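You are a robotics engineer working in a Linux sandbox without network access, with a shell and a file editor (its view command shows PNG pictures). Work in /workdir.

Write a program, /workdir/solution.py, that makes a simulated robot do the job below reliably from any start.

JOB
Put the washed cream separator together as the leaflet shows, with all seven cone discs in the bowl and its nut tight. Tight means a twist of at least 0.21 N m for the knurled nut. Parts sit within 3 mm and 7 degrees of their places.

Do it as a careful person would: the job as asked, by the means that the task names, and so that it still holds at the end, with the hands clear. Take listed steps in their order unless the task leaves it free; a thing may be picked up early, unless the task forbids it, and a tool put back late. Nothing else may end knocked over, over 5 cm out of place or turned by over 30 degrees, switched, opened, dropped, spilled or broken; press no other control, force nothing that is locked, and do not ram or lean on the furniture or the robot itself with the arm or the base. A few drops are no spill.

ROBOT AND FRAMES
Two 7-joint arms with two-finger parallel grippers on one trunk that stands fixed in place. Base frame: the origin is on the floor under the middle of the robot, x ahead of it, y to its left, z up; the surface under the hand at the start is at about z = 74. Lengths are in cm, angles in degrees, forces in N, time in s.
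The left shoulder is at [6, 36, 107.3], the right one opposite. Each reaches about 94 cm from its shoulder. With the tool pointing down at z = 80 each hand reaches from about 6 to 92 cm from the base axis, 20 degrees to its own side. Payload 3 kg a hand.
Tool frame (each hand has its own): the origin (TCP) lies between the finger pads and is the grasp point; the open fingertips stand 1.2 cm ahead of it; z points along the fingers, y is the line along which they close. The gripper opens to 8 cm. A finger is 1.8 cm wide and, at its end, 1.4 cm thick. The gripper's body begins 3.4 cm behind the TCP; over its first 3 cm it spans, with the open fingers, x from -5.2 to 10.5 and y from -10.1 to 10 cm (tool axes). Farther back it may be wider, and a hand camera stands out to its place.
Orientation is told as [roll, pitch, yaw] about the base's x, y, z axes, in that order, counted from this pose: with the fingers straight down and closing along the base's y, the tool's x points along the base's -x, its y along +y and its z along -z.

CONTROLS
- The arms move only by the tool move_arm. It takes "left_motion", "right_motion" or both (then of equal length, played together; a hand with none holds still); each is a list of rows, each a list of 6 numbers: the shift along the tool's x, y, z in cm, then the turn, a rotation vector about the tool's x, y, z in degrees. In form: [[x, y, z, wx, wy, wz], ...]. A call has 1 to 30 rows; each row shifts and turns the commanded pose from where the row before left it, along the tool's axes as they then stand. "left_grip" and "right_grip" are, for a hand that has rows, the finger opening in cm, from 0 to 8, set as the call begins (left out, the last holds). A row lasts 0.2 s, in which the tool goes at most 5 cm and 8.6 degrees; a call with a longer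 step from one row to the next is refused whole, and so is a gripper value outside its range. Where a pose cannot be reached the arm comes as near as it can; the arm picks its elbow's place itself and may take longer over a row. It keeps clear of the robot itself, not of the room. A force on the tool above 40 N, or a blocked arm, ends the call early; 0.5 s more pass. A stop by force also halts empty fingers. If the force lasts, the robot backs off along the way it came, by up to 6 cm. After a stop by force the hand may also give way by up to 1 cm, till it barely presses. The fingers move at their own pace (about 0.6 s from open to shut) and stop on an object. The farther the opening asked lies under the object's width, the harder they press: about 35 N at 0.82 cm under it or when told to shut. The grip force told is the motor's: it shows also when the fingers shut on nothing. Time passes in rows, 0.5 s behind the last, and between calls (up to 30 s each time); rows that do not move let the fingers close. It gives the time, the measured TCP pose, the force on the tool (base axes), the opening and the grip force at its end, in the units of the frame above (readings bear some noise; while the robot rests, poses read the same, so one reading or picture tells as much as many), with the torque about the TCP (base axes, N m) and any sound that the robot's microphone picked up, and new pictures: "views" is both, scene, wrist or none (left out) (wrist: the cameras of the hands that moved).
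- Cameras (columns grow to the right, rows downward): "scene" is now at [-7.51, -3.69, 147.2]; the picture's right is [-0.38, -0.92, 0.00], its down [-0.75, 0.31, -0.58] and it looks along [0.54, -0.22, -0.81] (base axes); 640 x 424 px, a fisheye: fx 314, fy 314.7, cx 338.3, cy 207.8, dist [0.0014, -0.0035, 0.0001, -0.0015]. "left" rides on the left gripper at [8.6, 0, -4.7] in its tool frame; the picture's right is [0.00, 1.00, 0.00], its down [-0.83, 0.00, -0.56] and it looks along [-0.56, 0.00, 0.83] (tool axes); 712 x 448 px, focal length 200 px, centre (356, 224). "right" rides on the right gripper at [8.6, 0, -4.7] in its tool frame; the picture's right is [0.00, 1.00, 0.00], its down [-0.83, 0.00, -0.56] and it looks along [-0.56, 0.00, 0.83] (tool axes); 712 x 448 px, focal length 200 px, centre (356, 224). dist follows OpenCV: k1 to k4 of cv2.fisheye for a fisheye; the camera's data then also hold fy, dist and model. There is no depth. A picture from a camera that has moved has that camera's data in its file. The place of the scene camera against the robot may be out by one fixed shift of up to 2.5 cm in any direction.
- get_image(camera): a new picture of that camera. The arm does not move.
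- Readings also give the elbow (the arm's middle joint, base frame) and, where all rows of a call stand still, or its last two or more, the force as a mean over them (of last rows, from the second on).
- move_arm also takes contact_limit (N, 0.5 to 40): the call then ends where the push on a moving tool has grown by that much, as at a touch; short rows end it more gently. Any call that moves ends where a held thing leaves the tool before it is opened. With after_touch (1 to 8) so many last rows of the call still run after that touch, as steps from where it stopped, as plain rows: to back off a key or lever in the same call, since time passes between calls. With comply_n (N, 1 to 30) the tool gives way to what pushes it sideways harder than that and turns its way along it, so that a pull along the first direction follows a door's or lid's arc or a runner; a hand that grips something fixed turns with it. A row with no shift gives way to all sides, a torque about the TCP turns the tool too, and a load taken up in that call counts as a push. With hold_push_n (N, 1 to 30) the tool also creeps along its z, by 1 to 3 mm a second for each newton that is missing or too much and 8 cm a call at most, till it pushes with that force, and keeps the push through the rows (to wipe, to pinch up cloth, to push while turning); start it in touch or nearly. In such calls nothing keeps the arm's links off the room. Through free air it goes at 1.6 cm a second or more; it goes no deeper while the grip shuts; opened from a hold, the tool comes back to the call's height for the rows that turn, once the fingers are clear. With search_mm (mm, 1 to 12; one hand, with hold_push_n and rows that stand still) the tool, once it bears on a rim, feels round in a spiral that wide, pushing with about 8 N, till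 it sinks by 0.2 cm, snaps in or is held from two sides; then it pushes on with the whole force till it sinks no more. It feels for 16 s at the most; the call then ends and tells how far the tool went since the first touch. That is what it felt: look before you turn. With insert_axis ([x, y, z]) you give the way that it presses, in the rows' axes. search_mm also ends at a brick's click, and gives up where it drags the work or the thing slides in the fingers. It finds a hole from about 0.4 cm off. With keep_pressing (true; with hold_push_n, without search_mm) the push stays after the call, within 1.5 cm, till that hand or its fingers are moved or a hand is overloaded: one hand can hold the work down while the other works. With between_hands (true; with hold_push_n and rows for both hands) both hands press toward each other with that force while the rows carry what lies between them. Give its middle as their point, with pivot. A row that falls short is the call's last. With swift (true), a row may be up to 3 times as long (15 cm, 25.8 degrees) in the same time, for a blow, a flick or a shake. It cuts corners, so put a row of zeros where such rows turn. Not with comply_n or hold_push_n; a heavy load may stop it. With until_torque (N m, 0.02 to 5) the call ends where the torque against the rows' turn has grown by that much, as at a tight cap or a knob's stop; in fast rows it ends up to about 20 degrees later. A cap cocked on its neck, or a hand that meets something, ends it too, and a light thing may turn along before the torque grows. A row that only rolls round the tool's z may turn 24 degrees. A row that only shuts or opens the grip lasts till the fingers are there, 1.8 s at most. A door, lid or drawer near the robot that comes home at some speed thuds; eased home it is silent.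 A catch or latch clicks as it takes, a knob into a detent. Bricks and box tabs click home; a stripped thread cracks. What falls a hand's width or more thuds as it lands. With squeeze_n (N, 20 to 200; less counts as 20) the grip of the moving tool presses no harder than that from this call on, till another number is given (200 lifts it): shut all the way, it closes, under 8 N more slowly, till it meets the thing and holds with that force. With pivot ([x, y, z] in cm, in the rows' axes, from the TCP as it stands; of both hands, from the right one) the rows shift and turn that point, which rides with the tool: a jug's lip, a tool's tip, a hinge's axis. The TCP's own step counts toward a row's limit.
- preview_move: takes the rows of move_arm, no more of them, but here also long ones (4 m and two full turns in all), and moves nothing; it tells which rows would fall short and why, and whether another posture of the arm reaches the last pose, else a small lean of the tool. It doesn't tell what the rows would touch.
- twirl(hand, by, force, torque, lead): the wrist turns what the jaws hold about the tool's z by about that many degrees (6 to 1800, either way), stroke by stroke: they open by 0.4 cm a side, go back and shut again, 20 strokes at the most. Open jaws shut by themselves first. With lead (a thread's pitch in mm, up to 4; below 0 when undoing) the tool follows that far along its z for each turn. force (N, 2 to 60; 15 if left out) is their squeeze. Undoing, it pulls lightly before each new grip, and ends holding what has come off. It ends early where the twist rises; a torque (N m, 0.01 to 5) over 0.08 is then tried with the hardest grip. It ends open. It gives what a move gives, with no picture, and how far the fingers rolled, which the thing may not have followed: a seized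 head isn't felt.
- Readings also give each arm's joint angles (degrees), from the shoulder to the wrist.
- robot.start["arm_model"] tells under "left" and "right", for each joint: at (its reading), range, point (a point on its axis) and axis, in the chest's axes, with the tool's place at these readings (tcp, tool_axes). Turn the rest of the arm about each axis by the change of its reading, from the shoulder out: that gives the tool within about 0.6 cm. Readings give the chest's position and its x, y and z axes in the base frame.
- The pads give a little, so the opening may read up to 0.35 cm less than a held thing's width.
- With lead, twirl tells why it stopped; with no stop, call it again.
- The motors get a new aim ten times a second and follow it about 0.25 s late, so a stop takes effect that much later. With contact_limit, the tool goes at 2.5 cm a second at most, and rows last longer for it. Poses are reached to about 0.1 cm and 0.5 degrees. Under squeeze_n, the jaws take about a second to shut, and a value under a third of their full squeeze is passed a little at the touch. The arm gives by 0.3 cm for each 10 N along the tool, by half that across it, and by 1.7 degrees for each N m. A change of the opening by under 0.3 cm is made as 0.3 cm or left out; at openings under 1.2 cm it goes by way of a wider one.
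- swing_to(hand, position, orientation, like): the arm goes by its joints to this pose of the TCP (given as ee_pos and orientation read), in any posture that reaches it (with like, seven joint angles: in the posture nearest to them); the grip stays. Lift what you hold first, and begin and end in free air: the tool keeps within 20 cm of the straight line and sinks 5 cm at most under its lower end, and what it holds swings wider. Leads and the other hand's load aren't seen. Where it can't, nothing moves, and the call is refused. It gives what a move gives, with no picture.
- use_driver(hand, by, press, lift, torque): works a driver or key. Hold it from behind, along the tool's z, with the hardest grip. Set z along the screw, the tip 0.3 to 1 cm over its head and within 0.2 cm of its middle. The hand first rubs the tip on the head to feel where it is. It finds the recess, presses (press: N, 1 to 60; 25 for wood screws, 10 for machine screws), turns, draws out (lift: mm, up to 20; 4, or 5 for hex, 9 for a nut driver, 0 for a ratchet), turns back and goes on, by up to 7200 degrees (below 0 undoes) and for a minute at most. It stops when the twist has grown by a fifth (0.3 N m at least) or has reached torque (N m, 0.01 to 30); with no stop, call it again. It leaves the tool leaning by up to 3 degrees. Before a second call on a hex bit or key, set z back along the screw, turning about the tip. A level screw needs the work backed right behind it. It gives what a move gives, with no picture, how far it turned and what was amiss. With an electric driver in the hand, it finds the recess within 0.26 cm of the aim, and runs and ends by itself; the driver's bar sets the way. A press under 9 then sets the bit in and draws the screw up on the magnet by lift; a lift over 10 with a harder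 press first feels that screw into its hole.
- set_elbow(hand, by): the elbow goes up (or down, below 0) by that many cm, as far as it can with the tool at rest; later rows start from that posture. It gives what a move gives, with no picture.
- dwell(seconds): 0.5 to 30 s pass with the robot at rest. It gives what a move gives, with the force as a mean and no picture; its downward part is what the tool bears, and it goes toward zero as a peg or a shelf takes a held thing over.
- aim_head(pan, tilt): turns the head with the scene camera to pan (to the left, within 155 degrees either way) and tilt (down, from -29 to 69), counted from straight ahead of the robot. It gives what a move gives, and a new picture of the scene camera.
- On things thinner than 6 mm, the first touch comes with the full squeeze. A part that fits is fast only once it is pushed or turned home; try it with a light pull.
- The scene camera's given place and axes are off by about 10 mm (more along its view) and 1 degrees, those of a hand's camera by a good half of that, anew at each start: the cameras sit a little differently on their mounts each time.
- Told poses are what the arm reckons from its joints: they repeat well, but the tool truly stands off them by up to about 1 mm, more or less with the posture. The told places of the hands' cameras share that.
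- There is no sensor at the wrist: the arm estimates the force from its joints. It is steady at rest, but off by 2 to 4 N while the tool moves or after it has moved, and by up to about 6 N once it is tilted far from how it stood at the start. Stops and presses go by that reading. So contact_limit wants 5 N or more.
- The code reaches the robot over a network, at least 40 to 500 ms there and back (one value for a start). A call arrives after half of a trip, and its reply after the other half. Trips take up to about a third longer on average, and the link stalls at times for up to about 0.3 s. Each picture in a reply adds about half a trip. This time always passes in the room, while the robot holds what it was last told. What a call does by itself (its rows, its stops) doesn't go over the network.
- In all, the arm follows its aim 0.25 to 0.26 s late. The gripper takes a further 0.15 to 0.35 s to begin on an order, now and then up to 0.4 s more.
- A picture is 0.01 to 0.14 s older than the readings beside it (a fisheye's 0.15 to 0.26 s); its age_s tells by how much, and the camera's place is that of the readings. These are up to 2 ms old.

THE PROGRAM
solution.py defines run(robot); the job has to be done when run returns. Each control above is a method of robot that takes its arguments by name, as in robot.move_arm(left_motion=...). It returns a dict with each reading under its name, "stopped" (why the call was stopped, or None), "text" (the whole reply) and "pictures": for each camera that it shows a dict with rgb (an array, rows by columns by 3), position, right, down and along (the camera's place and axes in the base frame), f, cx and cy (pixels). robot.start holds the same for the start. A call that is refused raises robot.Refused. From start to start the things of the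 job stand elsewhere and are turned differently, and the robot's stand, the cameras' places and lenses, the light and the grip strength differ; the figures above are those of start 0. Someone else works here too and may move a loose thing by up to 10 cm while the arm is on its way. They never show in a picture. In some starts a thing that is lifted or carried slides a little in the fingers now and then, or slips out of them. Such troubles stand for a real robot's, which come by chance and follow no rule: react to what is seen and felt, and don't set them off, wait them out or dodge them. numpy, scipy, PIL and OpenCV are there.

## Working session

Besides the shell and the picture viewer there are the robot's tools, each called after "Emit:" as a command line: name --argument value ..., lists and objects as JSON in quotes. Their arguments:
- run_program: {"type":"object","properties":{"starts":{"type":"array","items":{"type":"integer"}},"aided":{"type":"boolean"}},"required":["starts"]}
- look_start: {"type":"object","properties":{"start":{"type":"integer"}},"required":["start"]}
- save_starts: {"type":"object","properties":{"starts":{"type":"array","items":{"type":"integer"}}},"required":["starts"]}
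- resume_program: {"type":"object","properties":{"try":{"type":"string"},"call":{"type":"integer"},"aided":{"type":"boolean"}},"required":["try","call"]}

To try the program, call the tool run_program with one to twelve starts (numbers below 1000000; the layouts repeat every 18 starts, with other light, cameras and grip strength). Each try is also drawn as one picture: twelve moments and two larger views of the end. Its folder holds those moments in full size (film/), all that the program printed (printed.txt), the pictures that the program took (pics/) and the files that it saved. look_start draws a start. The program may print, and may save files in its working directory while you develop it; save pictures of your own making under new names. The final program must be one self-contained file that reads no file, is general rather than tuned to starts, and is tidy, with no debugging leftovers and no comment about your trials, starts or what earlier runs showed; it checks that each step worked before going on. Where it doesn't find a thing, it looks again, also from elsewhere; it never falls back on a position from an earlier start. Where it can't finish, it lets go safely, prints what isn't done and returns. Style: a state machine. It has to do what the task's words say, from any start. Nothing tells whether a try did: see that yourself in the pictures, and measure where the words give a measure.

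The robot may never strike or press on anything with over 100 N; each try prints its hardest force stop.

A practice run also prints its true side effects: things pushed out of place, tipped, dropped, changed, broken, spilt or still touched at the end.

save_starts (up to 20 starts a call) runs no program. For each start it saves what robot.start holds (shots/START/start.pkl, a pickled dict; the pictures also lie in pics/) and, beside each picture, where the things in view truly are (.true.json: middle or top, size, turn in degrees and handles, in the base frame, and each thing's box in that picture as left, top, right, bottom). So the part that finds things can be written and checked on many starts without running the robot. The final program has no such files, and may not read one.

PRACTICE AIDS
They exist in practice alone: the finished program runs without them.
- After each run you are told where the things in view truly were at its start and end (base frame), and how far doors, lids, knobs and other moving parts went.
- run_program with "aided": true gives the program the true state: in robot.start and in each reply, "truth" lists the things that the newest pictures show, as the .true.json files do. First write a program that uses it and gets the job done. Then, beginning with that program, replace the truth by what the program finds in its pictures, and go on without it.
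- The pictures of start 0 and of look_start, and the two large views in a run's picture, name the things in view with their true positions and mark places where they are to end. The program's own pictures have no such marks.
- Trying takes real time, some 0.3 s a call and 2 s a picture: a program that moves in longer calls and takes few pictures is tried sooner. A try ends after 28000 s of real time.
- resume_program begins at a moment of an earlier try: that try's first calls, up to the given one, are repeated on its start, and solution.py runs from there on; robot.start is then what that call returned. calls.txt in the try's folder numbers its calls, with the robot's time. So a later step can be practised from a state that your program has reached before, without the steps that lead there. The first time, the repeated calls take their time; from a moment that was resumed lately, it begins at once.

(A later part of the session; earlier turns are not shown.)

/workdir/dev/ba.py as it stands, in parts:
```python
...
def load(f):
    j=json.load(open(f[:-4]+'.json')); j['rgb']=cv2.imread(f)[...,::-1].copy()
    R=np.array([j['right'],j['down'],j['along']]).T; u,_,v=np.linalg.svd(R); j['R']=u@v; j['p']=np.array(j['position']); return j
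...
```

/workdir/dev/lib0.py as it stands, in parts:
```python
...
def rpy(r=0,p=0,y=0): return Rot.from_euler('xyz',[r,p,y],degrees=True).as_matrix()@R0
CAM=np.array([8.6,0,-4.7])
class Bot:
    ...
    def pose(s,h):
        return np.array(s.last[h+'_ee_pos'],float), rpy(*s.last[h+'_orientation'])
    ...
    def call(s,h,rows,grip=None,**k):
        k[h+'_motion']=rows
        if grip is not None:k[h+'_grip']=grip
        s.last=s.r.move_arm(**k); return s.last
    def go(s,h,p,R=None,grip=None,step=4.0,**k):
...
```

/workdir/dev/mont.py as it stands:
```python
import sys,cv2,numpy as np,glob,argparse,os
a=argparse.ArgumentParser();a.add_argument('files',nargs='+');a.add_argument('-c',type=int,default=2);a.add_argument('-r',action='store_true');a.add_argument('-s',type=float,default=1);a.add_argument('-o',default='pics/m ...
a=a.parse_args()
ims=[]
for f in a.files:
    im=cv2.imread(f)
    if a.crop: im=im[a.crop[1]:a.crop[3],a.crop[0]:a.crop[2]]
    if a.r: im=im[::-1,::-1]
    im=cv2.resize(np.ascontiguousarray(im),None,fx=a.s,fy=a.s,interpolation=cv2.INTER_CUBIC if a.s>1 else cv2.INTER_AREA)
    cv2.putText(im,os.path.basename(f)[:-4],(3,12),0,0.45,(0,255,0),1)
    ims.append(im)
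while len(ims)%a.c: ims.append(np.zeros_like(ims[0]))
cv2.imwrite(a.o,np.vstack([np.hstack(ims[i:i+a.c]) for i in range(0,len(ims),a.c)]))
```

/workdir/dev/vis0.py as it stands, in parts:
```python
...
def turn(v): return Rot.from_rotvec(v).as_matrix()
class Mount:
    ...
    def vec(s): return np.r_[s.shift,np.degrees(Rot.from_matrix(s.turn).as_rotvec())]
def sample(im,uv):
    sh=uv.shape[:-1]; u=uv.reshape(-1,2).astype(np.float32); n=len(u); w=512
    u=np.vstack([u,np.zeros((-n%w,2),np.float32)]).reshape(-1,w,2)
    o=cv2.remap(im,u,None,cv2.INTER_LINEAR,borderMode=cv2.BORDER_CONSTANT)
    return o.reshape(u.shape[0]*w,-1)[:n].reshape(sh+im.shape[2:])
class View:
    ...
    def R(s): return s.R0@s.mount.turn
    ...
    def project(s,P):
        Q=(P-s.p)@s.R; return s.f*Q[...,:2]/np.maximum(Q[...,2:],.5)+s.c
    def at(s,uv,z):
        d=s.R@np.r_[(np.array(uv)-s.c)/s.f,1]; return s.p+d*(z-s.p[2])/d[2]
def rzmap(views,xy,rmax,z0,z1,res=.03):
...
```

View /workdir/pics/m.png

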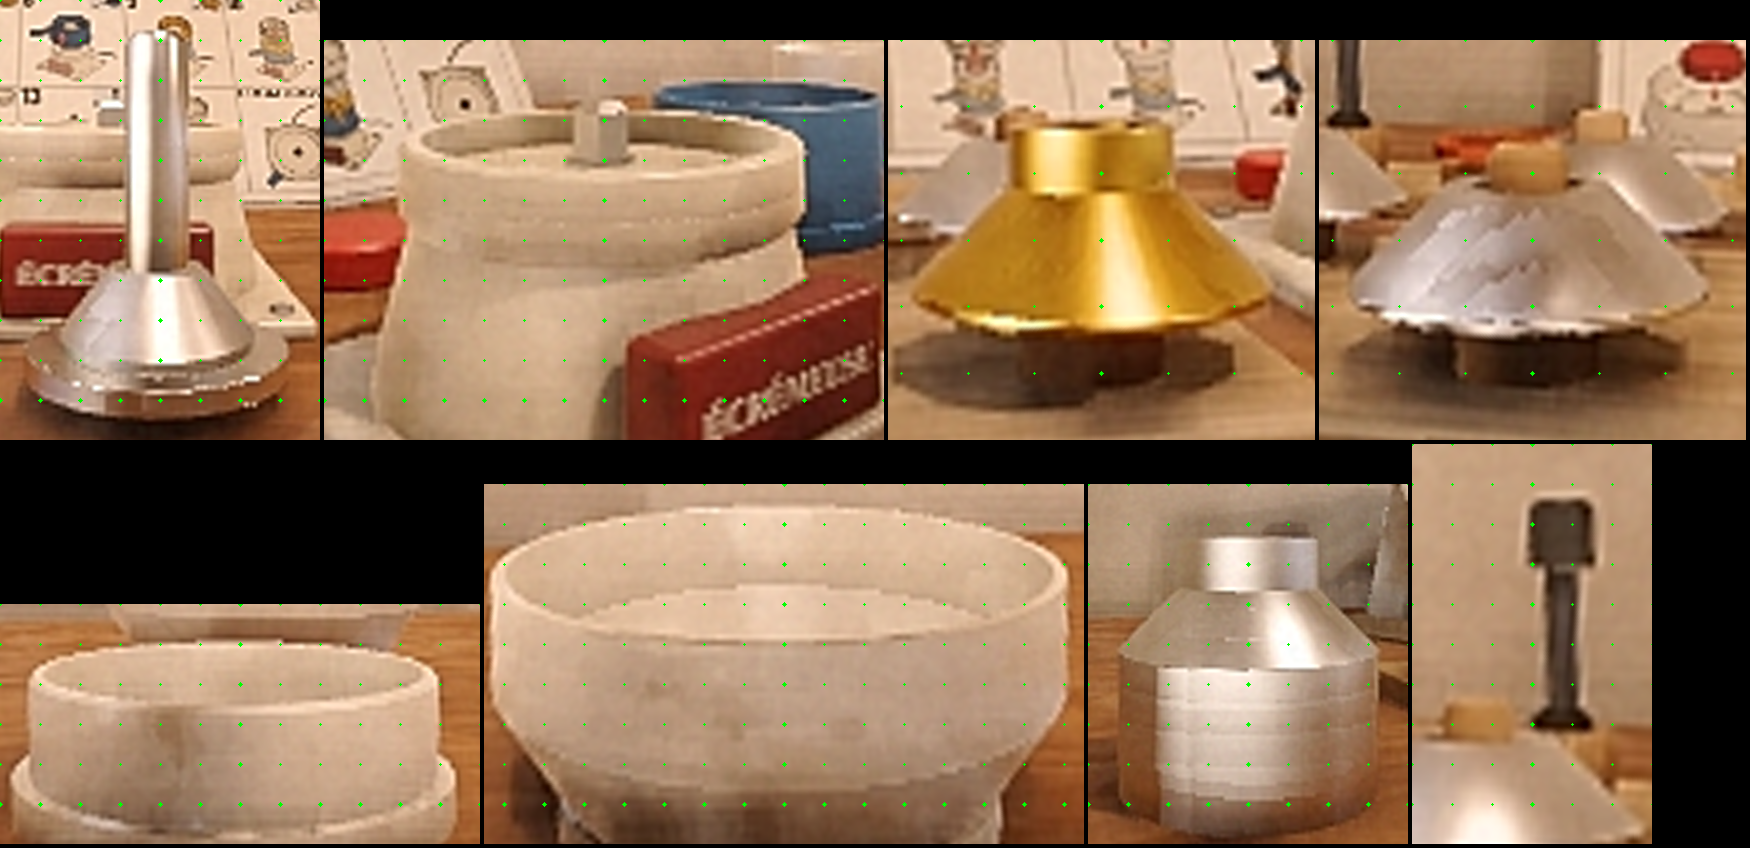

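```bash
cd /workdir; cat > dev/t2.py <<'E'
import sys; sys.path.insert(0,'dev')
from vis0 import *
from scipy import ndimage as ni
from scipy.optimize import minimize
M=Mount([.72,-.33,-.72,0,-.5,.5]); ML=Mount()
F=sorted(glob.glob('runs/005_start1/pics/*right.png')); F4=sorted(glob.glob('runs/004_start1/pics/*right.png')); L=sorted(glob.glob('runs/005_start1/pics/*left.png'))
VS=[View(f,M) for f in F[2:3]+F[4:]+F4[7:]]
def near(xy,z,dmax):
    o=[]
    for v in VS:
        P=np.r_[xy,z]; u=v.project(P)
        if np.linalg.norm(P-v.p)<dmax and (P-v.p)@v.R[:,2]>3 and 30<u[0]<680 and 30<u[1]<290: o.append(v)
    return o
ims=[]
for n,xy,rm,z0,z1,dm in (('drive',(56.0,-1.95),6.5,73.8,82,26),('base',(45.5,-3.4),3.8,73.8,84,25),('disc',(53.1,10.4),3.2,75,80,26),('neck',(45.5,10.3),3.2,75,80,26),('milk',(62.7,-20.6),6,73.8,81,36),('cream',(48.4,-20.9),6,73.8,81,34),('chamber',(57.7,-37.7),6,73.8,79,34),('vat',(74,-42.3),7.5,73.8,81,40),('float',(69.7,-2.1),3,73.8,77,36)):
    vs=near(xy,77,dm); r,z,S=rzmap(vs,xy,rm,z0,z1,.04)
    pk=np.argwhere((S==ni.maximum_filter(S,(9,5)))&(S>.07)); pk=sorted(pk,key=lambda p:-S[tuple(p)])[:10]
    print(n,len(vs),' '.join(f'({r[j]:.2f},{z[i]-74:.2f}):{S[i,j]:.2f}' for i,j in pk))
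    ims.append(cv2.resize(np.clip(S*600,0,255).astype(np.uint8),None,fx=1.4,fy=1.4))
h=max(i.shape[0] for i in ims); cv2.imwrite('pics/m.png',np.hstack([np.pad(i,((h-i.shape[0],0),(0,2)),constant_values=128) for i in ims]))
E
python3 dev/t2.py
```

```text
drive 8 (4.44,6.68):0.50 (4.96,6.48):0.47 (0.92,5.96):0.36 (4.40,5.76):0.34 (4.20,7.64):0.34 (4.56,7.36):0.33 (5.12,5.52):0.31 (4.00,5.76):0.30 (4.28,5.08):0.30 (4.96,4.84):0.29
base 10 (3.28,1.32):0.43 (3.36,0.92):0.37 (2.44,1.44):0.27 (0.56,9.08):0.24 (3.04,0.08):0.23 (0.88,3.32):0.20 (1.16,3.28):0.20 (2.16,0.40):0.12 (3.08,2.48):0.12 (0.24,1.12):0.12
disc 5 (0.60,4.40):0.31 (0.68,4.00):0.31 (1.00,3.96):0.30 (2.68,2.32):0.27 (1.04,4.40):0.24 (1.32,4.04):0.19 (2.96,3.04):0.15 (3.04,3.48):0.11 (0.92,2.56):0.10 (1.08,2.80):0.09
neck 8 (0.84,4.68):0.39 (1.00,3.76):0.25 (2.64,2.20):0.25 (0.52,4.24):0.24 (0.52,3.72):0.23 (1.16,3.84):0.22 (2.84,1.12):0.22 (0.32,4.60):0.19 (2.16,1.16):0.19 (2.36,1.16):0.17
milk 8 (2.44,5.80):0.15 (0.84,5.96):0.12 (0.24,5.96):0.11 (3.44,5.84):0.10 (3.68,5.80):0.10 (1.48,5.88):0.10 (3.20,5.84):0.10 (2.48,4.40):0.09 (2.60,4.84):0.09 (0.40,5.00):0.09
cream 11 (3.24,0.48):0.14 (2.88,0.04):0.13 (3.88,0.56):0.12 (3.76,1.32):0.11 (3.80,-0.20):0.11 (2.44,0.44):0.11 (4.72,1.08):0.10 (4.44,0.16):0.10 (4.64,0.48):0.10 (4.32,-0.20):0.10
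chamber 5 (4.80,3.44):0.46 (0.56,0.96):0.44 (5.64,1.12):0.29 (5.28,2.32):0.28 (4.40,1.68):0.27 (5.44,0.80):0.26 (5.16,1.12):0.25 (4.68,0.96):0.25 (4.84,0.52):0.25 (2.88,1.32):0.24
vat 3 (0.60,1.92):0.42 (6.84,6.28):0.42 (0.56,2.88):0.36 (0.72,2.96):0.36 (0.48,1.32):0.27 (7.00,3.64):0.25 (0.84,1.28):0.25 (4.84,2.52):0.25 (1.48,1.92):0.23 (0.20,6.32):0.23
float 5 (2.52,1.44):0.38 (2.52,0.24):0.16 (1.92,0.44):0.15 (1.36,2.76):0.13 (1.44,-0.20):0.12 (0.40,2.60):0.08 (0.20,2.56):0.07 (0.20,0.80):0.07 (0.52,0.80):0.07
```

View /workdir/pics/m.png

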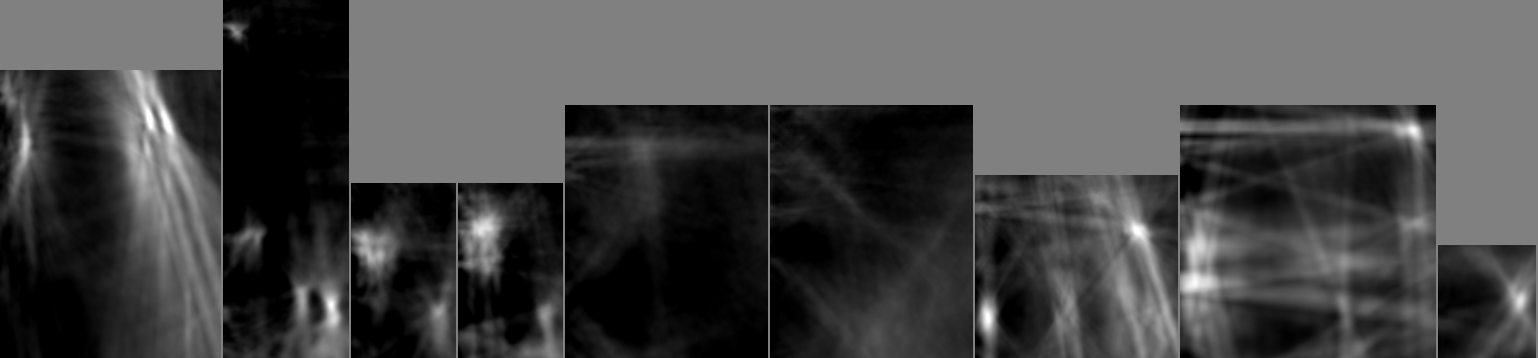

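```bash
cd /workdir; cat > dev/fit0.py <<'E'
import sys; sys.path.insert(0,'/workdir/dev')
from vis0 import *
class Shape:
    def __init__(s,outline,lines=()):
        s.o=np.array([p[:2] for p in outline],float); s.rim=[i for i,p in enumerate(outline) if len(p)>2]
        s.lines=np.array(lines,float).reshape(-1,2,3)
    def hides(s,P,eye,margin=.12):
        D=eye-P; D=D/np.linalg.norm(D,axis=1,keepdims=True)
        a=s.o; b=np.roll(s.o,-1,0); dr=(b-a)[:,0]; dz=(b-a)[:,1]; dz=np.where(abs(dz)<1e-3,1e-3,dz)
        k=dr/dz; r0=a[:,0]+k*(P[:,2:]-a[:,1]); kd=k*D[:,2:]
        A=(D[:,:2]**2).sum(1,keepdims=True)-kd**2; B=(P[:,:2]*D[:,:2]).sum(1,keepdims=True)-r0*kd; C=(P[:,:2]**2).sum(1,keepdims=True)-r0**2
        disc=B*B-A*C; root=np.sqrt(np.maximum(disc,0)); hit=np.zeros(len(P),bool); A=np.where(abs(A)<1e-12,1e-12,A)
        for t in ((-B-root)/A,(-B+root)/A):
            w=(P[:,2:]+t*D[:,2:]-a[:,1])/dz
            hit|=((disc>0)&(t>margin)&(w>=0)&(w<=1)).any(1)
        return hit
    def features(s,eye,gap=.3):
        P=[];T=[];I=[]
        for i in s.rim:
            r,z=s.o[i]; a=np.linspace(0,2*np.pi,int(np.clip(2*np.pi*r/gap,16,90)),endpoint=False)
            P.append(np.c_[r*np.cos(a),r*np.sin(a),0*a+z]); T.append(np.c_[-np.sin(a),np.cos(a),0*a]); I.append(np.c_[0*a+i,0*a+i,0*a])
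        rho=np.hypot(*eye[:2]); ph=np.arctan2(eye[1],eye[0]); n=len(s.o)
        for i in range(n):
            (r0,z0),(r1,z1)=s.o[i],s.o[(i+1)%n]
            if z1-z0<.35 or r0+r1==0: continue
            c=(r0+(r1-r0)/(z1-z0)*(eye[2]-z0))/max(rho,1e-6)
            if abs(c)>.9: continue
            m=max(1,int(np.hypot(r1-r0,z1-z0)*rho/np.linalg.norm(eye)/gap)); w=(np.arange(m)+.5)/m
            for a in (ph-np.arccos(c),ph+np.arccos(c)):
                p0=np.array([r0*np.cos(a),r0*np.sin(a),z0]);p1=np.array([r1*np.cos(a),r1*np.sin(a),z1])
                P.append(p0+w[:,None]*(p1-p0)+[.003*np.cos(a),.003*np.sin(a),0]);T.append(np.tile(p1-p0,(m,1)));I.append(np.c_[0*w+i,0*w+(i+1)%n,w])
        for p0,p1 in s.lines:
            m=max(2,int(np.linalg.norm(p1-p0)/gap)); w=(np.arange(m)+.5)/m
            P.append(p0+w[:,None]*(p1-p0));T.append(np.tile(p1-p0,(m,1)));I.append(np.c_[0*w-1,0*w-1,w])
        P,T,I=map(np.vstack,(P,T,I)); k=~s.hides(P,eye)
        return P[k],T[k],I[k]
def square(h,z):
    c=[(h,h,z),(-h,h,z),(-h,-h,z),(h,-h,z)]; return [(c[i],c[i-1]) for i in range(4)]
E=1
SH=dict(
 drive=Shape([(0,0.6),(5.8,.6),(4.9,4.4),(4.9,4.9),(5,4.9),(5,6.6,E),(4.5,6.6,E),(4.5,5.8,E),(.92,5.8),(.92,6,E),(0,6)]),
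 base=Shape([(0,0),(2.4,0),(2.4,.7),(3.3,.75,E),(3.3,1.3,E),(2.45,1.3),(2.45,1.7,E),(1.15,3.2,E),(.75,3.2),(.75,8.9),(.56,9.2,E),(0,9.2)]),
 disc=Shape([(2.5,0),(2.7,.2,E),(1.3,1.7,E),(.9,1.7,E)]),
 neck=Shape([(2.5,0),(2.7,.2,E),(1.2,1.7,E),(1.2,2.6,E),(.87,2.6,E),(.87,1.7)]),
 hood=Shape([(3.0,0,E),(3.0,3.4,E),(1.6,4.9,E),(1.4,4.9),(1.4,6.1,E),(.8,6.1,E),(.8,5.6),(2.8,3.3),(2.8,0)]),
 ring=Shape([(3,0),(3,.5,E),(2.5,.5,E),(2.5,0)]),
 nut=Shape([(1.35,0,E),(1.35,1.4,E),(.8,1.4,E),(.8,0)]),
 float=Shape([(0,0),(2.5,0.1,E),(2.5,1.5,E),(0,1.6)]),
 milk=Shape([(5.4,0,E),(5.4,.9,E),(5,.9),(5,5.7,E),(4.7,5.7,E),(4.7,1),(3.7,1),(3.7,3,),(3.6,3,E),(3.6,.8)]),
 cream=Shape([(5.4,0,E),(5.4,.9,E),(5,.9),(5,4.4,E),(4.7,4.4,E),(4.7,1),(3.7,1),(2.7,3),(2.5,3,E),(3.6,.8)]),
 chamber=Shape([(5.4,0,E),(5.4,.9,E),(5,.9),(5,3.4,E),(4.7,3.4,E),(4.7,1,E),(.56,1,E),(.56,.6)]),
 vat=Shape([(5.4,0,E),(5.4,.9,E),(5,.9),(6.9,3.6,E),(6.9,6.2,E),(6.6,6.2,E),(6.6,3.7),(4.7,1.1,E),(1,1.1),(1,2.2,E),(.6,2.2,E),(.6,.6)]),
 stopper=Shape([(0,0),(.8,0.2),(.4,.6),(.4,4.5),(.85,4.6,E),(.85,6.3,E),(0,6.4)]),
)
class Part:
    def __init__(s,kind,p,yaw=0): s.kind=kind; s.p=np.array(p,float); s.p0=s.p.copy(); s.R=turn([0,0,np.radians(yaw)]); s.sig=np.array([.04,.04,.02])
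def grads(v):
    if not hasattr(v,'gx'): v.gx=cv2.Scharr(v.im,cv2.CV_32F,1,0)/32; v.gy=cv2.Scharr(v.im,cv2.CV_32F,0,1)/32
def measure(v,part,reach,others=()):
    grads(v); sh=SH[part.kind]
    L,T,I=sh.features(part.R.T@(v.p-part.p)); P=L@part.R.T+part.p; T=T@part.R.T
    k=(P-v.p)@v.R[:,2]>2
    for o in others:
        if o is not part and np.linalg.norm(o.p-part.p)<25: k&=~SH[o.kind].hides((P-o.p)@o.R,o.R.T@(v.p-o.p))
    u=v.project(P); k&=sample(v.free,u)>.99; k&=(u>5).all(1)&(u<[706,442]).all(1)
    L,P,T,I,u=L[k],P[k],T[k],I[k],u[k]
    if not len(P): return None
    t=v.project(P+.01*T)-u; t/=np.linalg.norm(t,axis=1,keepdims=True); n=np.c_[-t[:,1],t[:,0]]
    s=np.arange(-np.ceil(reach*2)-1,np.ceil(reach*2)+1.1)/2; U=u[:,None]+s[None,:,None]*n[:,None]
    gx,gy=sample(v.gx,U),sample(v.gy,U)
    g=np.linalg.norm(gx*n[:,0,None,None]+gy*n[:,1,None,None],axis=2); gt=np.linalg.norm(gx*t[:,0,None,None]+gy*t[:,1,None,None],axis=2)
    c=g[:,1:-1]; ok=(c>=g[:,:-2])&(c>g[:,2:])&(c>2*gt[:,1:-1])&(c>3)
    sc=ok*c/(c+25)*np.exp(-.5*(s[1:-1]/reach)**2); j=sc.argmax(1); i=np.arange(len(j))
    a,b,c=g[i,j],g[i,j+1],g[i,j+2]; d=s[j+1]+.25*(a-c)/np.minimum(a-2*b+c,-1e-6); w=ok[i,j]*b/(b+12)
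    d=np.where(w>0,d,0)
    Q=(P-v.p)@v.R; gc=v.f/Q[:,2:]*np.c_[n,-(n*Q[:,:2]).sum(1)/Q[:,2]]
    return dict(L=L,P=P,Q=Q,gc=gc,gw=gc@v.R.T,d=d,w=w,I=I,u=u,n=n)
def bundle(views,parts,mounts,reach,shapes=(),dmax=32,jit=None,soft=None):
    ix={};n=0;sig=[];off=[]
    def add(key,sg,o):
        nonlocal n; ix[key]=n; n+=len(sg); sig.extend(sg); off.extend(o)
    for m in mounts: add(id(m),[1,1,1,.02,.02,.02],np.zeros(6))
    for p in parts: add(id(p),np.r_[p.sig,.1],np.r_[p.p0-p.p,0])
    for k in shapes:
        sh=SH[k]
        if not hasattr(sh,'o0'): sh.o0=sh.o.copy()
        add(k,[.15]*sh.o.size,(sh.o0-sh.o).ravel())
    if jit:
        for v in views:
            if not hasattr(v,'j'): v.j=np.zeros(6)
            add(id(v),[jit[0]]*3+[jit[1]]*3,-v.j)
    H=np.diag(1/np.array(sig)**2); b=H@np.array(off); rs=[]
    for v in views:
        for p in parts:
            if np.linalg.norm(p.p-v.p)>dmax: continue
            m=measure(v,p,reach,parts)
            if m is None: continue
            J=np.zeros((len(m['d']),n)); i=ix[id(p)]; J[:,i:i+3]=m['gw']; J[:,i+3]=np.cross(m['P']-p.p,m['gw'])[:,2]*(m['I'][:,0]<0)
            if id(v.mount) in ix: i=ix[id(v.mount)]; J[:,i:i+3]=-m['gc']; J[:,i+3:i+6]=-np.cross(m['Q'],m['gc'])
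            if jit: i=ix[id(v)]; J[:,i:i+3]=-m['gw']; J[:,i+3:i+6]=-np.cross(m['P']-v.p,m['gw'])
            if p.kind in shapes:
                gl=m['gw']@p.R; gr=(gl[:,:2]*m['L'][:,:2]).sum(1)/np.hypot(*m['L'][:,:2].T); r=np.nonzero(m['I'][:,0]>=0)[0]; I=m['I'][r]
                for col,ww in ((0,1-I[:,2]),(1,I[:,2])):
                    c=ix[p.kind]+2*I[:,col].astype(int); J[r,c]+=gr[r]*ww; J[r,c+1]+=gl[r,2]*ww
            w=m['w']/(1+(m['d']/(soft or max(.5,reach/3)))**2)
            H+=J.T@(J*w[:,None]); b+=J.T@(w*m['d']); rs.append(m['d'][m['w']>0])
    x=np.linalg.solve(H,b)
    for m in mounts: i=ix[id(m)]; m.shift+=m.turn@x[i:i+3]; m.turn=m.turn@turn(x[i+3:i+6])
    for p in parts: i=ix[id(p)]; p.p+=x[i:i+3]; p.R=turn([0,0,x[i+3]])@p.R
    for k in shapes: SH[k].o+=x[ix[k]:ix[k]+SH[k].o.size].reshape(-1,2)
    if jit:
        for v in views: i=ix[id(v)]; v.j+=x[i:i+6]; v.p0=v.p0+x[i:i+3]; v.R0=turn(x[i+3:i+6])@v.R0
    rs=np.concatenate(rs); return len(rs),np.median(abs(rs)).round(3)
def overlay(v,parts,centre,rad,size=360):
    u=v.project(np.array(centre)); h=rad*v.f/((np.array(centre)-v.p)@v.R[:,2]); s=size/(2*h)
    A=np.array([[-s,0,size/2+s*u[0]],[0,-s,size/2+s*u[1]]]); im=cv2.warpAffine(v.rgb,A,(size,size),flags=cv2.INTER_CUBIC)
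    for p in parts:
        L,T,I=SH[p.kind].features(p.R.T@(v.p-p.p))
        for q in v.project(L@p.R.T+p.p)@A[:,:2].T+A[:,2]:
            if 0<=q[0]<size-1 and 0<=q[1]<size-1: im[int(q[1]):int(q[1])+2,int(q[0]):int(q[0])+2]=(0,255,0)
    return im
def sheet(ims,c,f='/workdir/pics/m.png'):
    ims=list(ims)
    while len(ims)%c: ims.append(0*ims[0])
    cv2.imwrite(f,np.vstack([np.hstack(ims[i:i+c]) for i in range(0,len(ims),c)])[...,::-1])
E
sed -i 's/^E=1$/E = 1/' dev/fit0.py
cat > dev/t3.py <<'EOF'
import sys; sys.path.insert(0,'dev')
from fit0 import *
import pickle
np.set_printoptions(precision=3,suppress=True,linewidth=160)
M=Mount([.72,-.33,-.72,0,-.5,.5]); ML=Mount()
F=sorted(glob.glob('runs/005_start1/pics/*right.png')); F4=sorted(glob.glob('runs/004_start1/pics/*right.png')); L=sorted(glob.glob('runs/005_start1/pics/*left.png'))
VS=[View(f,M) for f in F[2:3]+F[4:]+F4[7:]]; VL=[View(f,ML) for f in L]
T=json.load(open('shots/1/pics/000_scene.true.json'))['things']
K={'bowl base':'base','rubber ring':'ring','cone disc':'disc','necked disc':'neck','bowl hood':'hood','milk spout':'milk','cream spout':'cream','float chamber':'chamber','float':'float','milk vat':'vat'}
parts=[]
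for t in T:
    p=np.r_[t['centre'][:2],t['foot_top_z'][0]]
    if 'spout' in t['name']: p[:2]-=2.5*np.array([np.cos(np.radians(t['yaw'])),np.sin(np.radians(t['yaw']))])
    parts.append(Part(K[t['name']],p,t['yaw']))
d=Part('drive',[56,-1.95,74]); d.sig[:2]=1; parts.append(d)
for r in (3,2,2): print(bundle(VS,parts,[M],r),M.vec())
for r in (12,10,8,6,5,4,3,2): print(bundle(VL,parts,[ML],r,dmax=45),ML.vec())
n=Part('nut',np.r_[VL[6].at((495.5-(1698-1428)/1.7,303.5-(770-680)/1.7),75.4)[:2],74]); n.sig[:2]=1; parts.append(n)
n=Part('stopper',np.r_[VL[1].at((495.5-(1045-952)/1.7,303.5-(532-340)/1.7),76.6)[:2],76.5]); n.sig[:2]=1; parts.append(n)
for r in (5,4,3,3): bundle(VL,parts[-2:],[],r)
for r in (3,2,2,1.5,1.5,1.5): print(bundle(VS+VL,parts,[M,ML],r,list(SH)),M.vec(),ML.vec())
for r in (2,1.5,1.5,1.5): print(bundle(VS+VL,parts,[M,ML],r,list(SH),jit=(.05,.002)),M.vec(),ML.vec())
for v in VS+VL: print(v.name[-13:],v.p,v.j[:3],np.degrees(v.j[3:]))
for k,s in SH.items(): print(k,' '.join(f'({r:.2f},{z:.2f})'+('*' if i in s.rim else '') for i,(r,z) in enumerate(s.o)))
print([(p.kind,p.p.round(2).tolist()) for p in parts[-3:]])
pickle.dump((parts,SH,M,ML,{v.name:(v.p0,v.R0) for v in VS+VL}),open('dev/s1.pkl','wb'))
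EOF
time python3 dev/t3.py
```

```text
(16525, np.float64(0.884)) [ 0.688 -0.345 -0.771 -0.009 -0.466  0.494]
(15915, np.float64(0.576)) [ 0.664 -0.352 -0.799 -0.011 -0.431  0.488]
(15950, np.float64(0.484)) [ 0.645 -0.354 -0.816  0.    -0.397  0.479]
(3093, np.float64(4.252)) [ 0.005 -0.19  -0.037  0.266  0.143 -0.269]
(3096, np.float64(2.229)) [ 0.003 -0.289 -0.016  0.351  0.165 -0.299]
(3098, np.float64(1.446)) [-0.013 -0.319  0.022  0.38   0.166 -0.231]
(3057, np.float64(1.03)) [-0.028 -0.322  0.049  0.393  0.171 -0.144]
(3029, np.float64(0.843)) [-0.027 -0.322  0.065  0.392  0.147 -0.076]
(2971, np.float64(0.728)) [-0.025 -0.326  0.075  0.388  0.134 -0.039]
(2877, np.float64(0.619)) [-0.02  -0.333  0.086  0.375  0.113 -0.01 ]
(2711, np.float64(0.518)) [-0.017 -0.337  0.107  0.369  0.093  0.02 ]
(18532, np.float64(0.707)) [ 0.619 -0.346 -0.827  0.034 -0.342  0.465] [ 0.007 -0.35   0.148  0.406 -0.004  0.056]
(17533, np.float64(0.416)) [ 0.607 -0.343 -0.83   0.038 -0.316  0.465] [ 0.012 -0.35   0.161  0.407 -0.034  0.085]
(17629, np.float64(0.376)) [ 0.601 -0.341 -0.832  0.038 -0.301  0.466] [ 0.011 -0.349  0.165  0.41  -0.039  0.096]
(17161, np.float64(0.346)) [ 0.599 -0.341 -0.832  0.039 -0.299  0.466] [ 0.005 -0.35   0.163  0.409 -0.026  0.102]
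(17305, np.float64(0.331)) [ 0.599 -0.34  -0.832  0.042 -0.297  0.467] [ 0.    -0.349  0.162  0.413 -0.015  0.104]
(17392, np.float64(0.318)) [ 0.599 -0.34  -0.832  0.044 -0.295  0.468] [-0.006 -0.351  0.161  0.412 -0.001  0.1  ]
(17777, np.float64(0.318)) [ 0.565 -0.343 -0.83   0.059 -0.295  0.448] [-0.018 -0.375  0.148  0.417  0.048  0.008]
(17424, np.float64(0.241)) [ 0.564 -0.344 -0.825  0.06  -0.297  0.449] [-0.017 -0.38   0.151  0.414  0.058 -0.01 ]
(17419, np.float64(0.224)) [ 0.564 -0.345 -0.824  0.06  -0.297  0.451] [-0.016 -0.383  0.154  0.413  0.062 -0.017]
(17441, np.float64(0.221)) [ 0.564 -0.345 -0.823  0.062 -0.297  0.453] [-0.015 -0.384  0.156  0.411  0.064 -0.016]
008_right.png [49.745 -1.947 97.559] [-0.007 -0.     0.013] [-0.012 -0.017  0.027]
015_right.png [53.467  3.498 97.41 ] [ 0.028 -0.035  0.01 ] [-0.056 -0.003 -0.004]
021_right.png [53.472 -8.632 97.605] [-0.029 -0.006 -0.001] [0.003 0.027 0.018]
027_right.png [61.039 -7.301 97.477] [-0.045 -0.045 -0.003] [-0.028  0.098  0.029]
033_right.png [ 45.75   -1.971 108.9  ] [0. 0. 0.] [0. 0. 0.]
039_right.png [54.405 -4.51  94.566] [-0.04  -0.054 -0.02 ] [0.061 0.066 0.008]
045_right.png [25.946 -2.74  81.41 ] [ 0.006  0.002 -0.003] [ 0.05  -0.045 -0.023]
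051_right.png [38.107 13.576 84.265] [-0.007 -0.057 -0.025] [-0.023 -0.06   0.01 ]
057_right.png [28.022 13.527 80.104] [-0.004 -0.005  0.009] [ 0.099  0.002 -0.034]
064_right.png [ 27.914 -20.177  91.837] [ 0.031  0.008 -0.021] [ 0.045  0.063 -0.053]
070_right.png [ 36.589 -33.326  80.792] [ 0.002 -0.031  0.008] [-0.036  0.003 -0.047]
076_right.png [ 50.841 -39.332  85.642] [-0.002 -0.025 -0.   ] [-0.026  0.073 -0.058]
029_right.png [56.226 -2.243 95.855] [-0.006  0.023  0.034] [0.002 0.007 0.039]
034_right.png [45.294 -2.699 97.738] [0.015 0.018 0.016] [-0.02   0.022  0.026]
038_right.png [45.254 10.855 91.97 ] [0.005 0.004 0.007] [ 0.048 -0.025  0.022]
043_right.png [50.632 16.143 97.613] [-0.011 -0.04  -0.01 ] [ 0.014  0.044 -0.   ]
048_right.png [ 50.536  15.975 103.411] [ 0.001 -0.019 -0.002] [-0.046  0.037  0.03 ]
052_right.png [ 51.876  13.939 104.709] [ 0.001  0.005 -0.004] [0.    0.03  0.049]
057_right.png [ 62.476 -19.9    94.942] [0.027 0.019 0.043] [-0.003  0.002  0.016]
061_right.png [ 48.142 -20.218  93.924] [0.011 0.005 0.015] [ 0.028 -0.023  0.02 ]
066_right.png [ 57.384 -36.993  92.841] [ 0.022  0.004 -0.001] [ 0.005  0.036 -0.018]
071_right.png [ 68.512 -40.211 100.613] [-0.009 -0.015 -0.009] [-0.041 -0.003  0.016]
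/000_left.png [ 52.48   32.864 111.515] [0. 0. 0.] [0. 0. 0.]
/085_left.png [62.264 22.646 90.737] [ 0.003  0.021 -0.018] [ 0.059 -0.012 -0.001]
/092_left.png [54.726 25.102 86.738] [-0.001  0.035  0.021] [ 0.005  0.027 -0.022]
/098_left.png [67.647 28.147 90.781] [-0.058  0.008 -0.003] [-0.053  0.037 -0.036]
/104_left.png [48.566 47.463 79.887] [-0.01   0.011 -0.006] [-0.04   0.008 -0.017]
/110_left.png [58.22  40.467 88.504] [-0.001  0.003 -0.   ] [0.032 0.025 0.031]
/116_left.png [42.478 43.146 83.277] [ 0.015 -0.016 -0.007] [0.005 0.024 0.011]
drive (0.00,0.60) (5.71,0.58) (4.79,4.38) (4.88,4.90) (5.01,4.90) (4.99,6.49)* (4.49,6.60)* (4.49,5.61)* (0.92,5.80) (0.91,5.99)* (0.00,6.00)
base (0.00,0.00) (2.40,0.00) (2.40,0.70) (3.12,0.71)* (3.28,1.38)* (2.40,1.30) (2.43,1.68)* (1.18,3.34)* (0.77,3.20) (0.80,8.90) (0.60,9.21)* (0.00,9.20)
disc (2.50,0.00) (2.70,0.22)* (1.23,1.72)* (0.86,1.70)*
neck (2.50,0.00) (2.70,0.19)* (1.24,1.71)* (1.24,2.61)* (0.86,2.60)* (0.87,1.70)
hood (3.19,0.01)* (3.19,3.41)* (1.69,4.91)* (1.36,4.91) (1.69,6.11)* (0.87,6.11)* (0.80,5.60) (2.80,3.30) (2.80,0.00)
ring (2.98,0.00) (2.99,0.49)* (2.49,0.50)* (2.50,0.00)
nut (1.38,0.00)* (1.39,1.22)* (0.83,1.22)* (0.80,0.00)
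float (0.00,0.00) (2.44,0.14)* (2.50,1.41)* (0.00,1.60)
milk (5.38,0.00)* (5.39,0.98)* (5.01,0.90) (4.99,5.58)* (4.69,5.69)* (4.70,1.00) (3.70,1.00) (3.70,3.00) (3.66,3.24)* (3.60,0.80)
cream (5.38,0.01)* (5.38,0.98)* (5.07,0.90) (4.94,4.39)* (4.69,4.41)* (4.70,1.00) (3.59,0.94) (2.54,2.91) (2.42,3.16)* (3.60,0.80)
chamber (5.40,0.06)* (5.41,0.97)* (5.00,0.90) (4.98,3.31)* (4.69,3.45)* (4.69,1.01)* (0.57,1.07)* (0.56,0.60)
vat (5.42,0.03)* (5.22,0.91)* (5.10,0.83) (6.92,3.55)* (6.90,6.19)* (6.61,6.21)* (6.60,3.70) (4.89,1.06)* (0.98,1.10) (1.00,2.26)* (0.60,2.27)* (0.60,0.60)
stopper (0.00,0.00) (0.84,0.24) (0.42,0.64) (0.40,4.50) (0.88,4.43)* (0.86,6.06)* (0.00,6.40)
[('drive', [56.01, -1.99, 73.99]), ('nut', [48.0, 38.76, 73.99]), ('stopper', [68.57, 29.52, 76.49])]
real	0m9.566s
user	0m16.316s
sys	0m0.511s
```

```bash
cd /workdir; cat > dev/t4.py <<'EOF'
import sys; sys.path.insert(0,'dev')
from fit0 import *
import pickle
np.set_printoptions(precision=3,suppress=True,linewidth=160)
parts,S2,M,ML,J=pickle.load(open('dev/s1.pkl','rb')); SH.update(S2)
def V(r,n,h='right'):
    v=View(f'runs/00{r}_start1/pics/{n:03d}_{h}.png',M if h=='right' else ML); v.p0,v.R0=J[v.name]; return v
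G={p.kind:p for p in parts}
def plan(v,p,z,h,size=460,dx=0):
    g=np.linspace(-h,h,size); L=np.stack(np.broadcast_arrays(g[None,:]+dx,-g[:,None],z),-1)
    im=cv2.remap(v.rgb,v.project(L@p.R.T+p.p).astype(np.float32),None,cv2.INTER_CUBIC)
    for a in range(-14,15):
        for b in range(-int(h),int(h)+1): cv2.circle(im,(int((a-dx+h)/2/h*size),int((h-b)/2/h*size)),2 if a%5==0 and b%5==0 else 0,(0,255,0),-1)
    return im
if __name__=='__main__':
  o=lambda v,k,z,r:overlay(v,[G[k]],G[k].p+[0,0,z],r,460)
  sheet([plan(V(5,33) if 0 else V(5,15),G['drive'],.6,8),plan(V(5,21),G['drive'],.6,8),plan(V(4,57),G['milk'],2.5,8.5,dx=3),plan(V(4,61),G['cream'],2.5,8.5,dx=3),
  o(V(5,64),'cream',2,9),o(V(4,66),'chamber',2,6.5),o(V(4,71),'vat',3,8.5),o(V(5,92,'left'),'stopper',2.5,5)],4)
EOF
python3 dev/t4.py
```

```text
(no output)
```

View /workdir/pics/m.png

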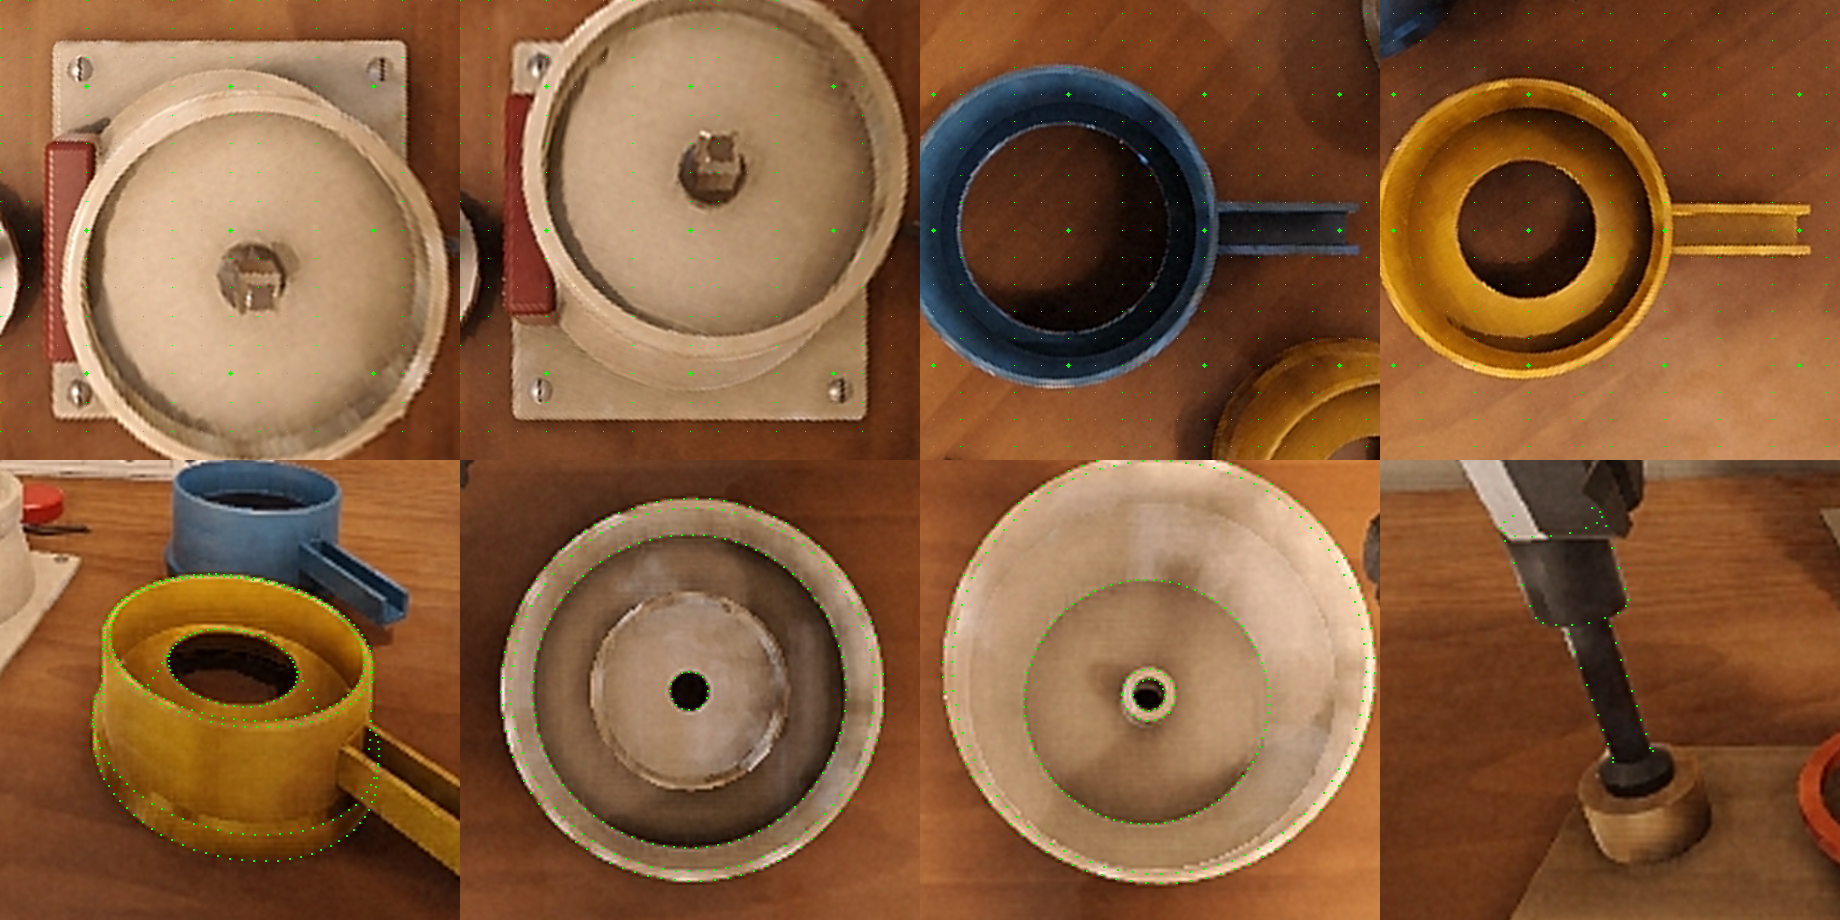

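```bash
cd /workdir; cat >> dev/lib0.py <<'E'
    def say(s,h,tag=''):
        L=s.last; print(tag,L[h+'_ee_pos'],L[h+'_orientation'],'F',L[h+'_ft_force'],'M',L[h+'_wrist_torque'],'w',L[h+'_gripper_width'],L[h+'_gripper_force'],L['stopped'],{k:v for k,v in L.items() if not k.startswith(('left_','right_','chest','head','left joints','right joints')) and k not in('t','text','pictures','truth','stopped')})
    def grip(s,h,w,**k):
        s.call(h,[[0]*6],w,**k); s.say(h,'grip')
    def pic(s,h,*names):
        r=s.r.get_image(camera=h)
        for t in r.get('truth',[]):
            if t['name'] in names and (t['foot_top_z'][0]>77 or t['name']!='cone disc'): print('   ',t['name'],t['centre'],t['size'],t['yaw'],t['tilt'],t['foot_top_z'])
        return r
    def watch(s,h,T,pitch,yaw,dist,up=0):
        R=rpy(0,pitch,yaw); a=np.radians(34.2-up)
        s.go(h,np.array(T)-dist*(R@np.array([-np.sin(a),0,np.cos(a)]))-R@CAM,R)
    def rel(s,h,d,**k): return s.go(h,s.pose(h)[0]+d,**k)
E
cat > dev/tour.py <<'E'
def run(robot):
    b=Bot(robot); L='left'; Rr='right'
    D=np.array([56.01,-1.99,0]); Z=np.array([0,0,1.])
    b.go(Rr,[50,-30,100])
    b.watch(Rr,D+84*Z,-45,80,22)
    R=rpy(0,0,-90)
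    b.go(L,[45.5,-3.4,92],R,4); b.go(L,[45.5,-3.4,81.4],R); b.grip(L,0); b.rel(L,[0,0,14]); b.say(L,'lifted'); b.pic(L,'bowl base')
    b.go(L,D+[0,4,93],Rot.from_euler('x',-40,degrees=True).as_matrix()@R); b.pic(Rr,'bowl base')
    b.go(L,D+93*Z,rpy(0,0,-105)); b.pic(L,'bowl base'); b.pic(Rr)
    b.go(L,D+89.6*Z); b.say(L); b.go(L,D+86.5*Z,contact_limit=6,step=.2); b.say(L,'touch'); b.pic(Rr,'bowl base')
    for i in range(5):
        b.call(L,[[0,0,0,0,0,-2]]*5,hold_push_n=6); b.say(L,'turn')
    b.pic(Rr,'bowl base'); b.grip(L,4); b.rel(L,[0,0,8]); b.pic(L,'bowl base')
    R=rpy(0,0,-9)
    b.go(L,[67.6,22.8,95],R,7.5); b.go(L,[67.6,22.8,82],R); b.pic(L,'vat stopper')
E
cat dev/lib0.py dev/tour.py > solution.py
```

```text
(no output)
```

Emit:
run_program --starts '[1]' --aided true

```text
start 1: the program ran to its end; ended at 37 s after 27 calls; force stops 0; side effects: none; picture: runs/006_start1/film.png
truly, at the start (base frame, cm): bowl base middle [45.5, -3.4, 78.6], turned 160.0 degrees; rubber ring middle [67.6, 22.8, 76.1], turned -99.0 degrees; cone disc middle [52.8, 32.0, 77.0], turned -89.0 degrees; cone disc middle [52.9, 24.8, 77.0], turned -89.0 degrees; cone disc middle [53.0, 17.6, 77.0], turned -89.0 degrees; cone disc middle [53.1, 10.4, 77.0], turned -89.0 degrees; cone disc middle [45.2, 31.9, 77.0], turned -89.0 degrees; cone disc middle [45.3, 24.7, 77.0], turned -89.0 degrees; cone disc middle [45.4, 17.5, 77.0], turned -89.0 degrees; necked disc middle [45.5, 10.3, 77.4], turned -89.0 degrees; bowl hood middle [63.7, 40.6, 77.0], turned -91.0 degrees; milk spout middle [62.7, -20.6, 76.8], turned -139.0 degrees; cream spout middle [48.4, -20.9, 76.2], turned -123.0 degrees; float chamber middle [57.7, -37.7, 75.7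], turned 90.0 degrees; float middle [69.7, -2.1, 74.8], turned 68.0 degrees; milk vat middle [74.0, -42.3, 77.1], turned -112.0 degrees
truly, at the end (base frame, cm): bowl base middle [56.0, -2.0, 84.6], turned -176.0 degrees; rubber ring middle [67.6, 22.8, 76.1], turned -99.0 degrees; cone disc middle [52.8, 32.0, 77.0], turned -89.0 degrees; cone disc middle [52.9, 24.8, 77.0], turned -89.0 degrees; cone disc middle [53.0, 17.6, 77.0], turned -89.0 degrees; cone disc middle [53.1, 10.4, 77.0], turned -89.0 degrees; cone disc middle [45.2, 31.9, 77.0], turned -89.0 degrees; cone disc middle [45.3, 24.7, 77.0], turned -89.0 degrees; cone disc middle [45.4, 17.5, 77.0], turned -89.0 degrees; necked disc middle [45.5, 10.3, 77.4], turned -89.0 degrees; bowl hood middle [63.7, 40.6, 77.0], turned -91.0 degrees; milk spout middle [62.7, -20.6, 76.8], turned -139.0 degrees; cream spout middle [48.4, -20.9, 76.2], turned -123.0 degrees; float chamber middle [57.7, -37.7, 75.7], turned 90.0 degrees; float middle [69.7, -2.1, 74.8], turned 68.0 degrees; milk vat middle [74.0, -42.3, 77.1], turned -112.0 degrees
grip [45.51, -3.53, 81.48] [0.0, 0.1, -90.3] F [-2.4, 0.6, -0.8] M [0.07, -0.04, -0.16] w 1.56 32.4 None {}
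lifted [45.45, -3.4, 95.4] [0.0, 0.0, -90.3] F [-1.9, -1.0, -3.1] M [0.1, -0.27, 0.02] w 1.56 32.1 None {}
    bowl base [45.4, -3.4, 92.5] [6.6, 6.6, 9.2] 160.0 0 [87.9, 97.1]
    bowl base [56.0, 0.2, 90.8] [6.6, 6.6, 9.2] 165.0 40 [84.6, 97.1]
    bowl base [55.9, -1.9, 90.1] [6.6, 6.6, 9.2] 146.0 0 [85.5, 94.7]
 [56.03, -2.06, 89.64] [0.2, -0.3, -105.0] F [-1.2, -0.6, -1.5] M [0.16, -0.18, -0.22] w 1.56 32.4 None {}
STOP stopped in row 8 (left hand): the force on the tool changed by as much as was asked; the commanded pose now lies on the row's line, as far along as the tool got
go left [56.01 -1.99 86.5 ] err [ 0.02 -0.02  2.24] [0.03 0.1  0.1 ] F [-1.7, 0.5, -1.0] w 1.56 32.3 t 21.2
touch [56.03, -2.01, 88.74] [0.1, -0.3, -104.9] F [-1.7, 0.5, -1.0] M [0.16, -0.07, -0.2] w 1.56 32.3 stopped in row 8 (left hand): the force on the tool changed by as much as was asked; the commanded pose now lies on the row's line, as far along as the tool got {'stopped in row 8 (left hand)': "the force on the tool changed by as much as was asked; the commanded pose now lies on the row's line, as far along as the tool got"}
    bowl base [56.0, -2.0, 85.9] [6.6, 6.6, 9.2] 146.0 0 [81.3, 90.5]
turn [56.06, -2.01, 88.7] [-0.1, -0.3, -94.7] F [-2.3, 0.0, 2.9] M [0.25, 0.07, -0.08] w 1.56 32.4 None {}
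turn [56.07, -2.0, 88.65] [-0.2, -0.2, -85.0] F [-1.2, 0.9, 4.3] M [0.09, 0.22, -0.1] w 1.56 31.7 None {}
turn [56.0, -2.04, 88.28] [0.3, -0.2, -74.7] F [-1.2, 0.2, -0.8] M [0.06, -0.15, -0.13] w 1.56 31.7 None {}
turn [56.03, -2.05, 87.49] [0.0, -0.2, -65.5] F [-4.0, 1.5, 7.5] M [0.07, -0.08, -0.55] w 1.58 31.8 None {}
turn [56.1, -2.11, 87.46] [0.0, -0.6, -55.2] F [-2.7, -0.6, 5.2] M [0.08, 0.04, -0.48] w 1.6 32.4 None {}
    bowl base [56.0, -2.0, 84.6] [6.6, 6.6, 9.2] -176.0 0 [80.0, 89.2]
grip [56.11, -2.11, 87.47] [0.0, -0.6, -55.2] F [-1.6, 0.0, 0.4] M [0.06, -0.04, -0.23] w 4.0 0.0 None {}
go left [56.11 -2.11 95.47] err [-0.05  0.05 -0.35] [0.35 0.37 0.4 ] F [0.2, 1.1, -1.5] w 4.0 0.1 t 33.1
    bowl base [56.0, -2.0, 84.6] [6.6, 6.6, 9.2] -176.0 0 [80.0, 89.2]
```

```bash
cd /workdir; F=($(ls runs/006_start1/pics/*t.png)); python3 dev/mont.py ${F[@]:2:8} -c 4 -r -s 1.3 --crop 176 74 536 424
```

```text
(no output)
```

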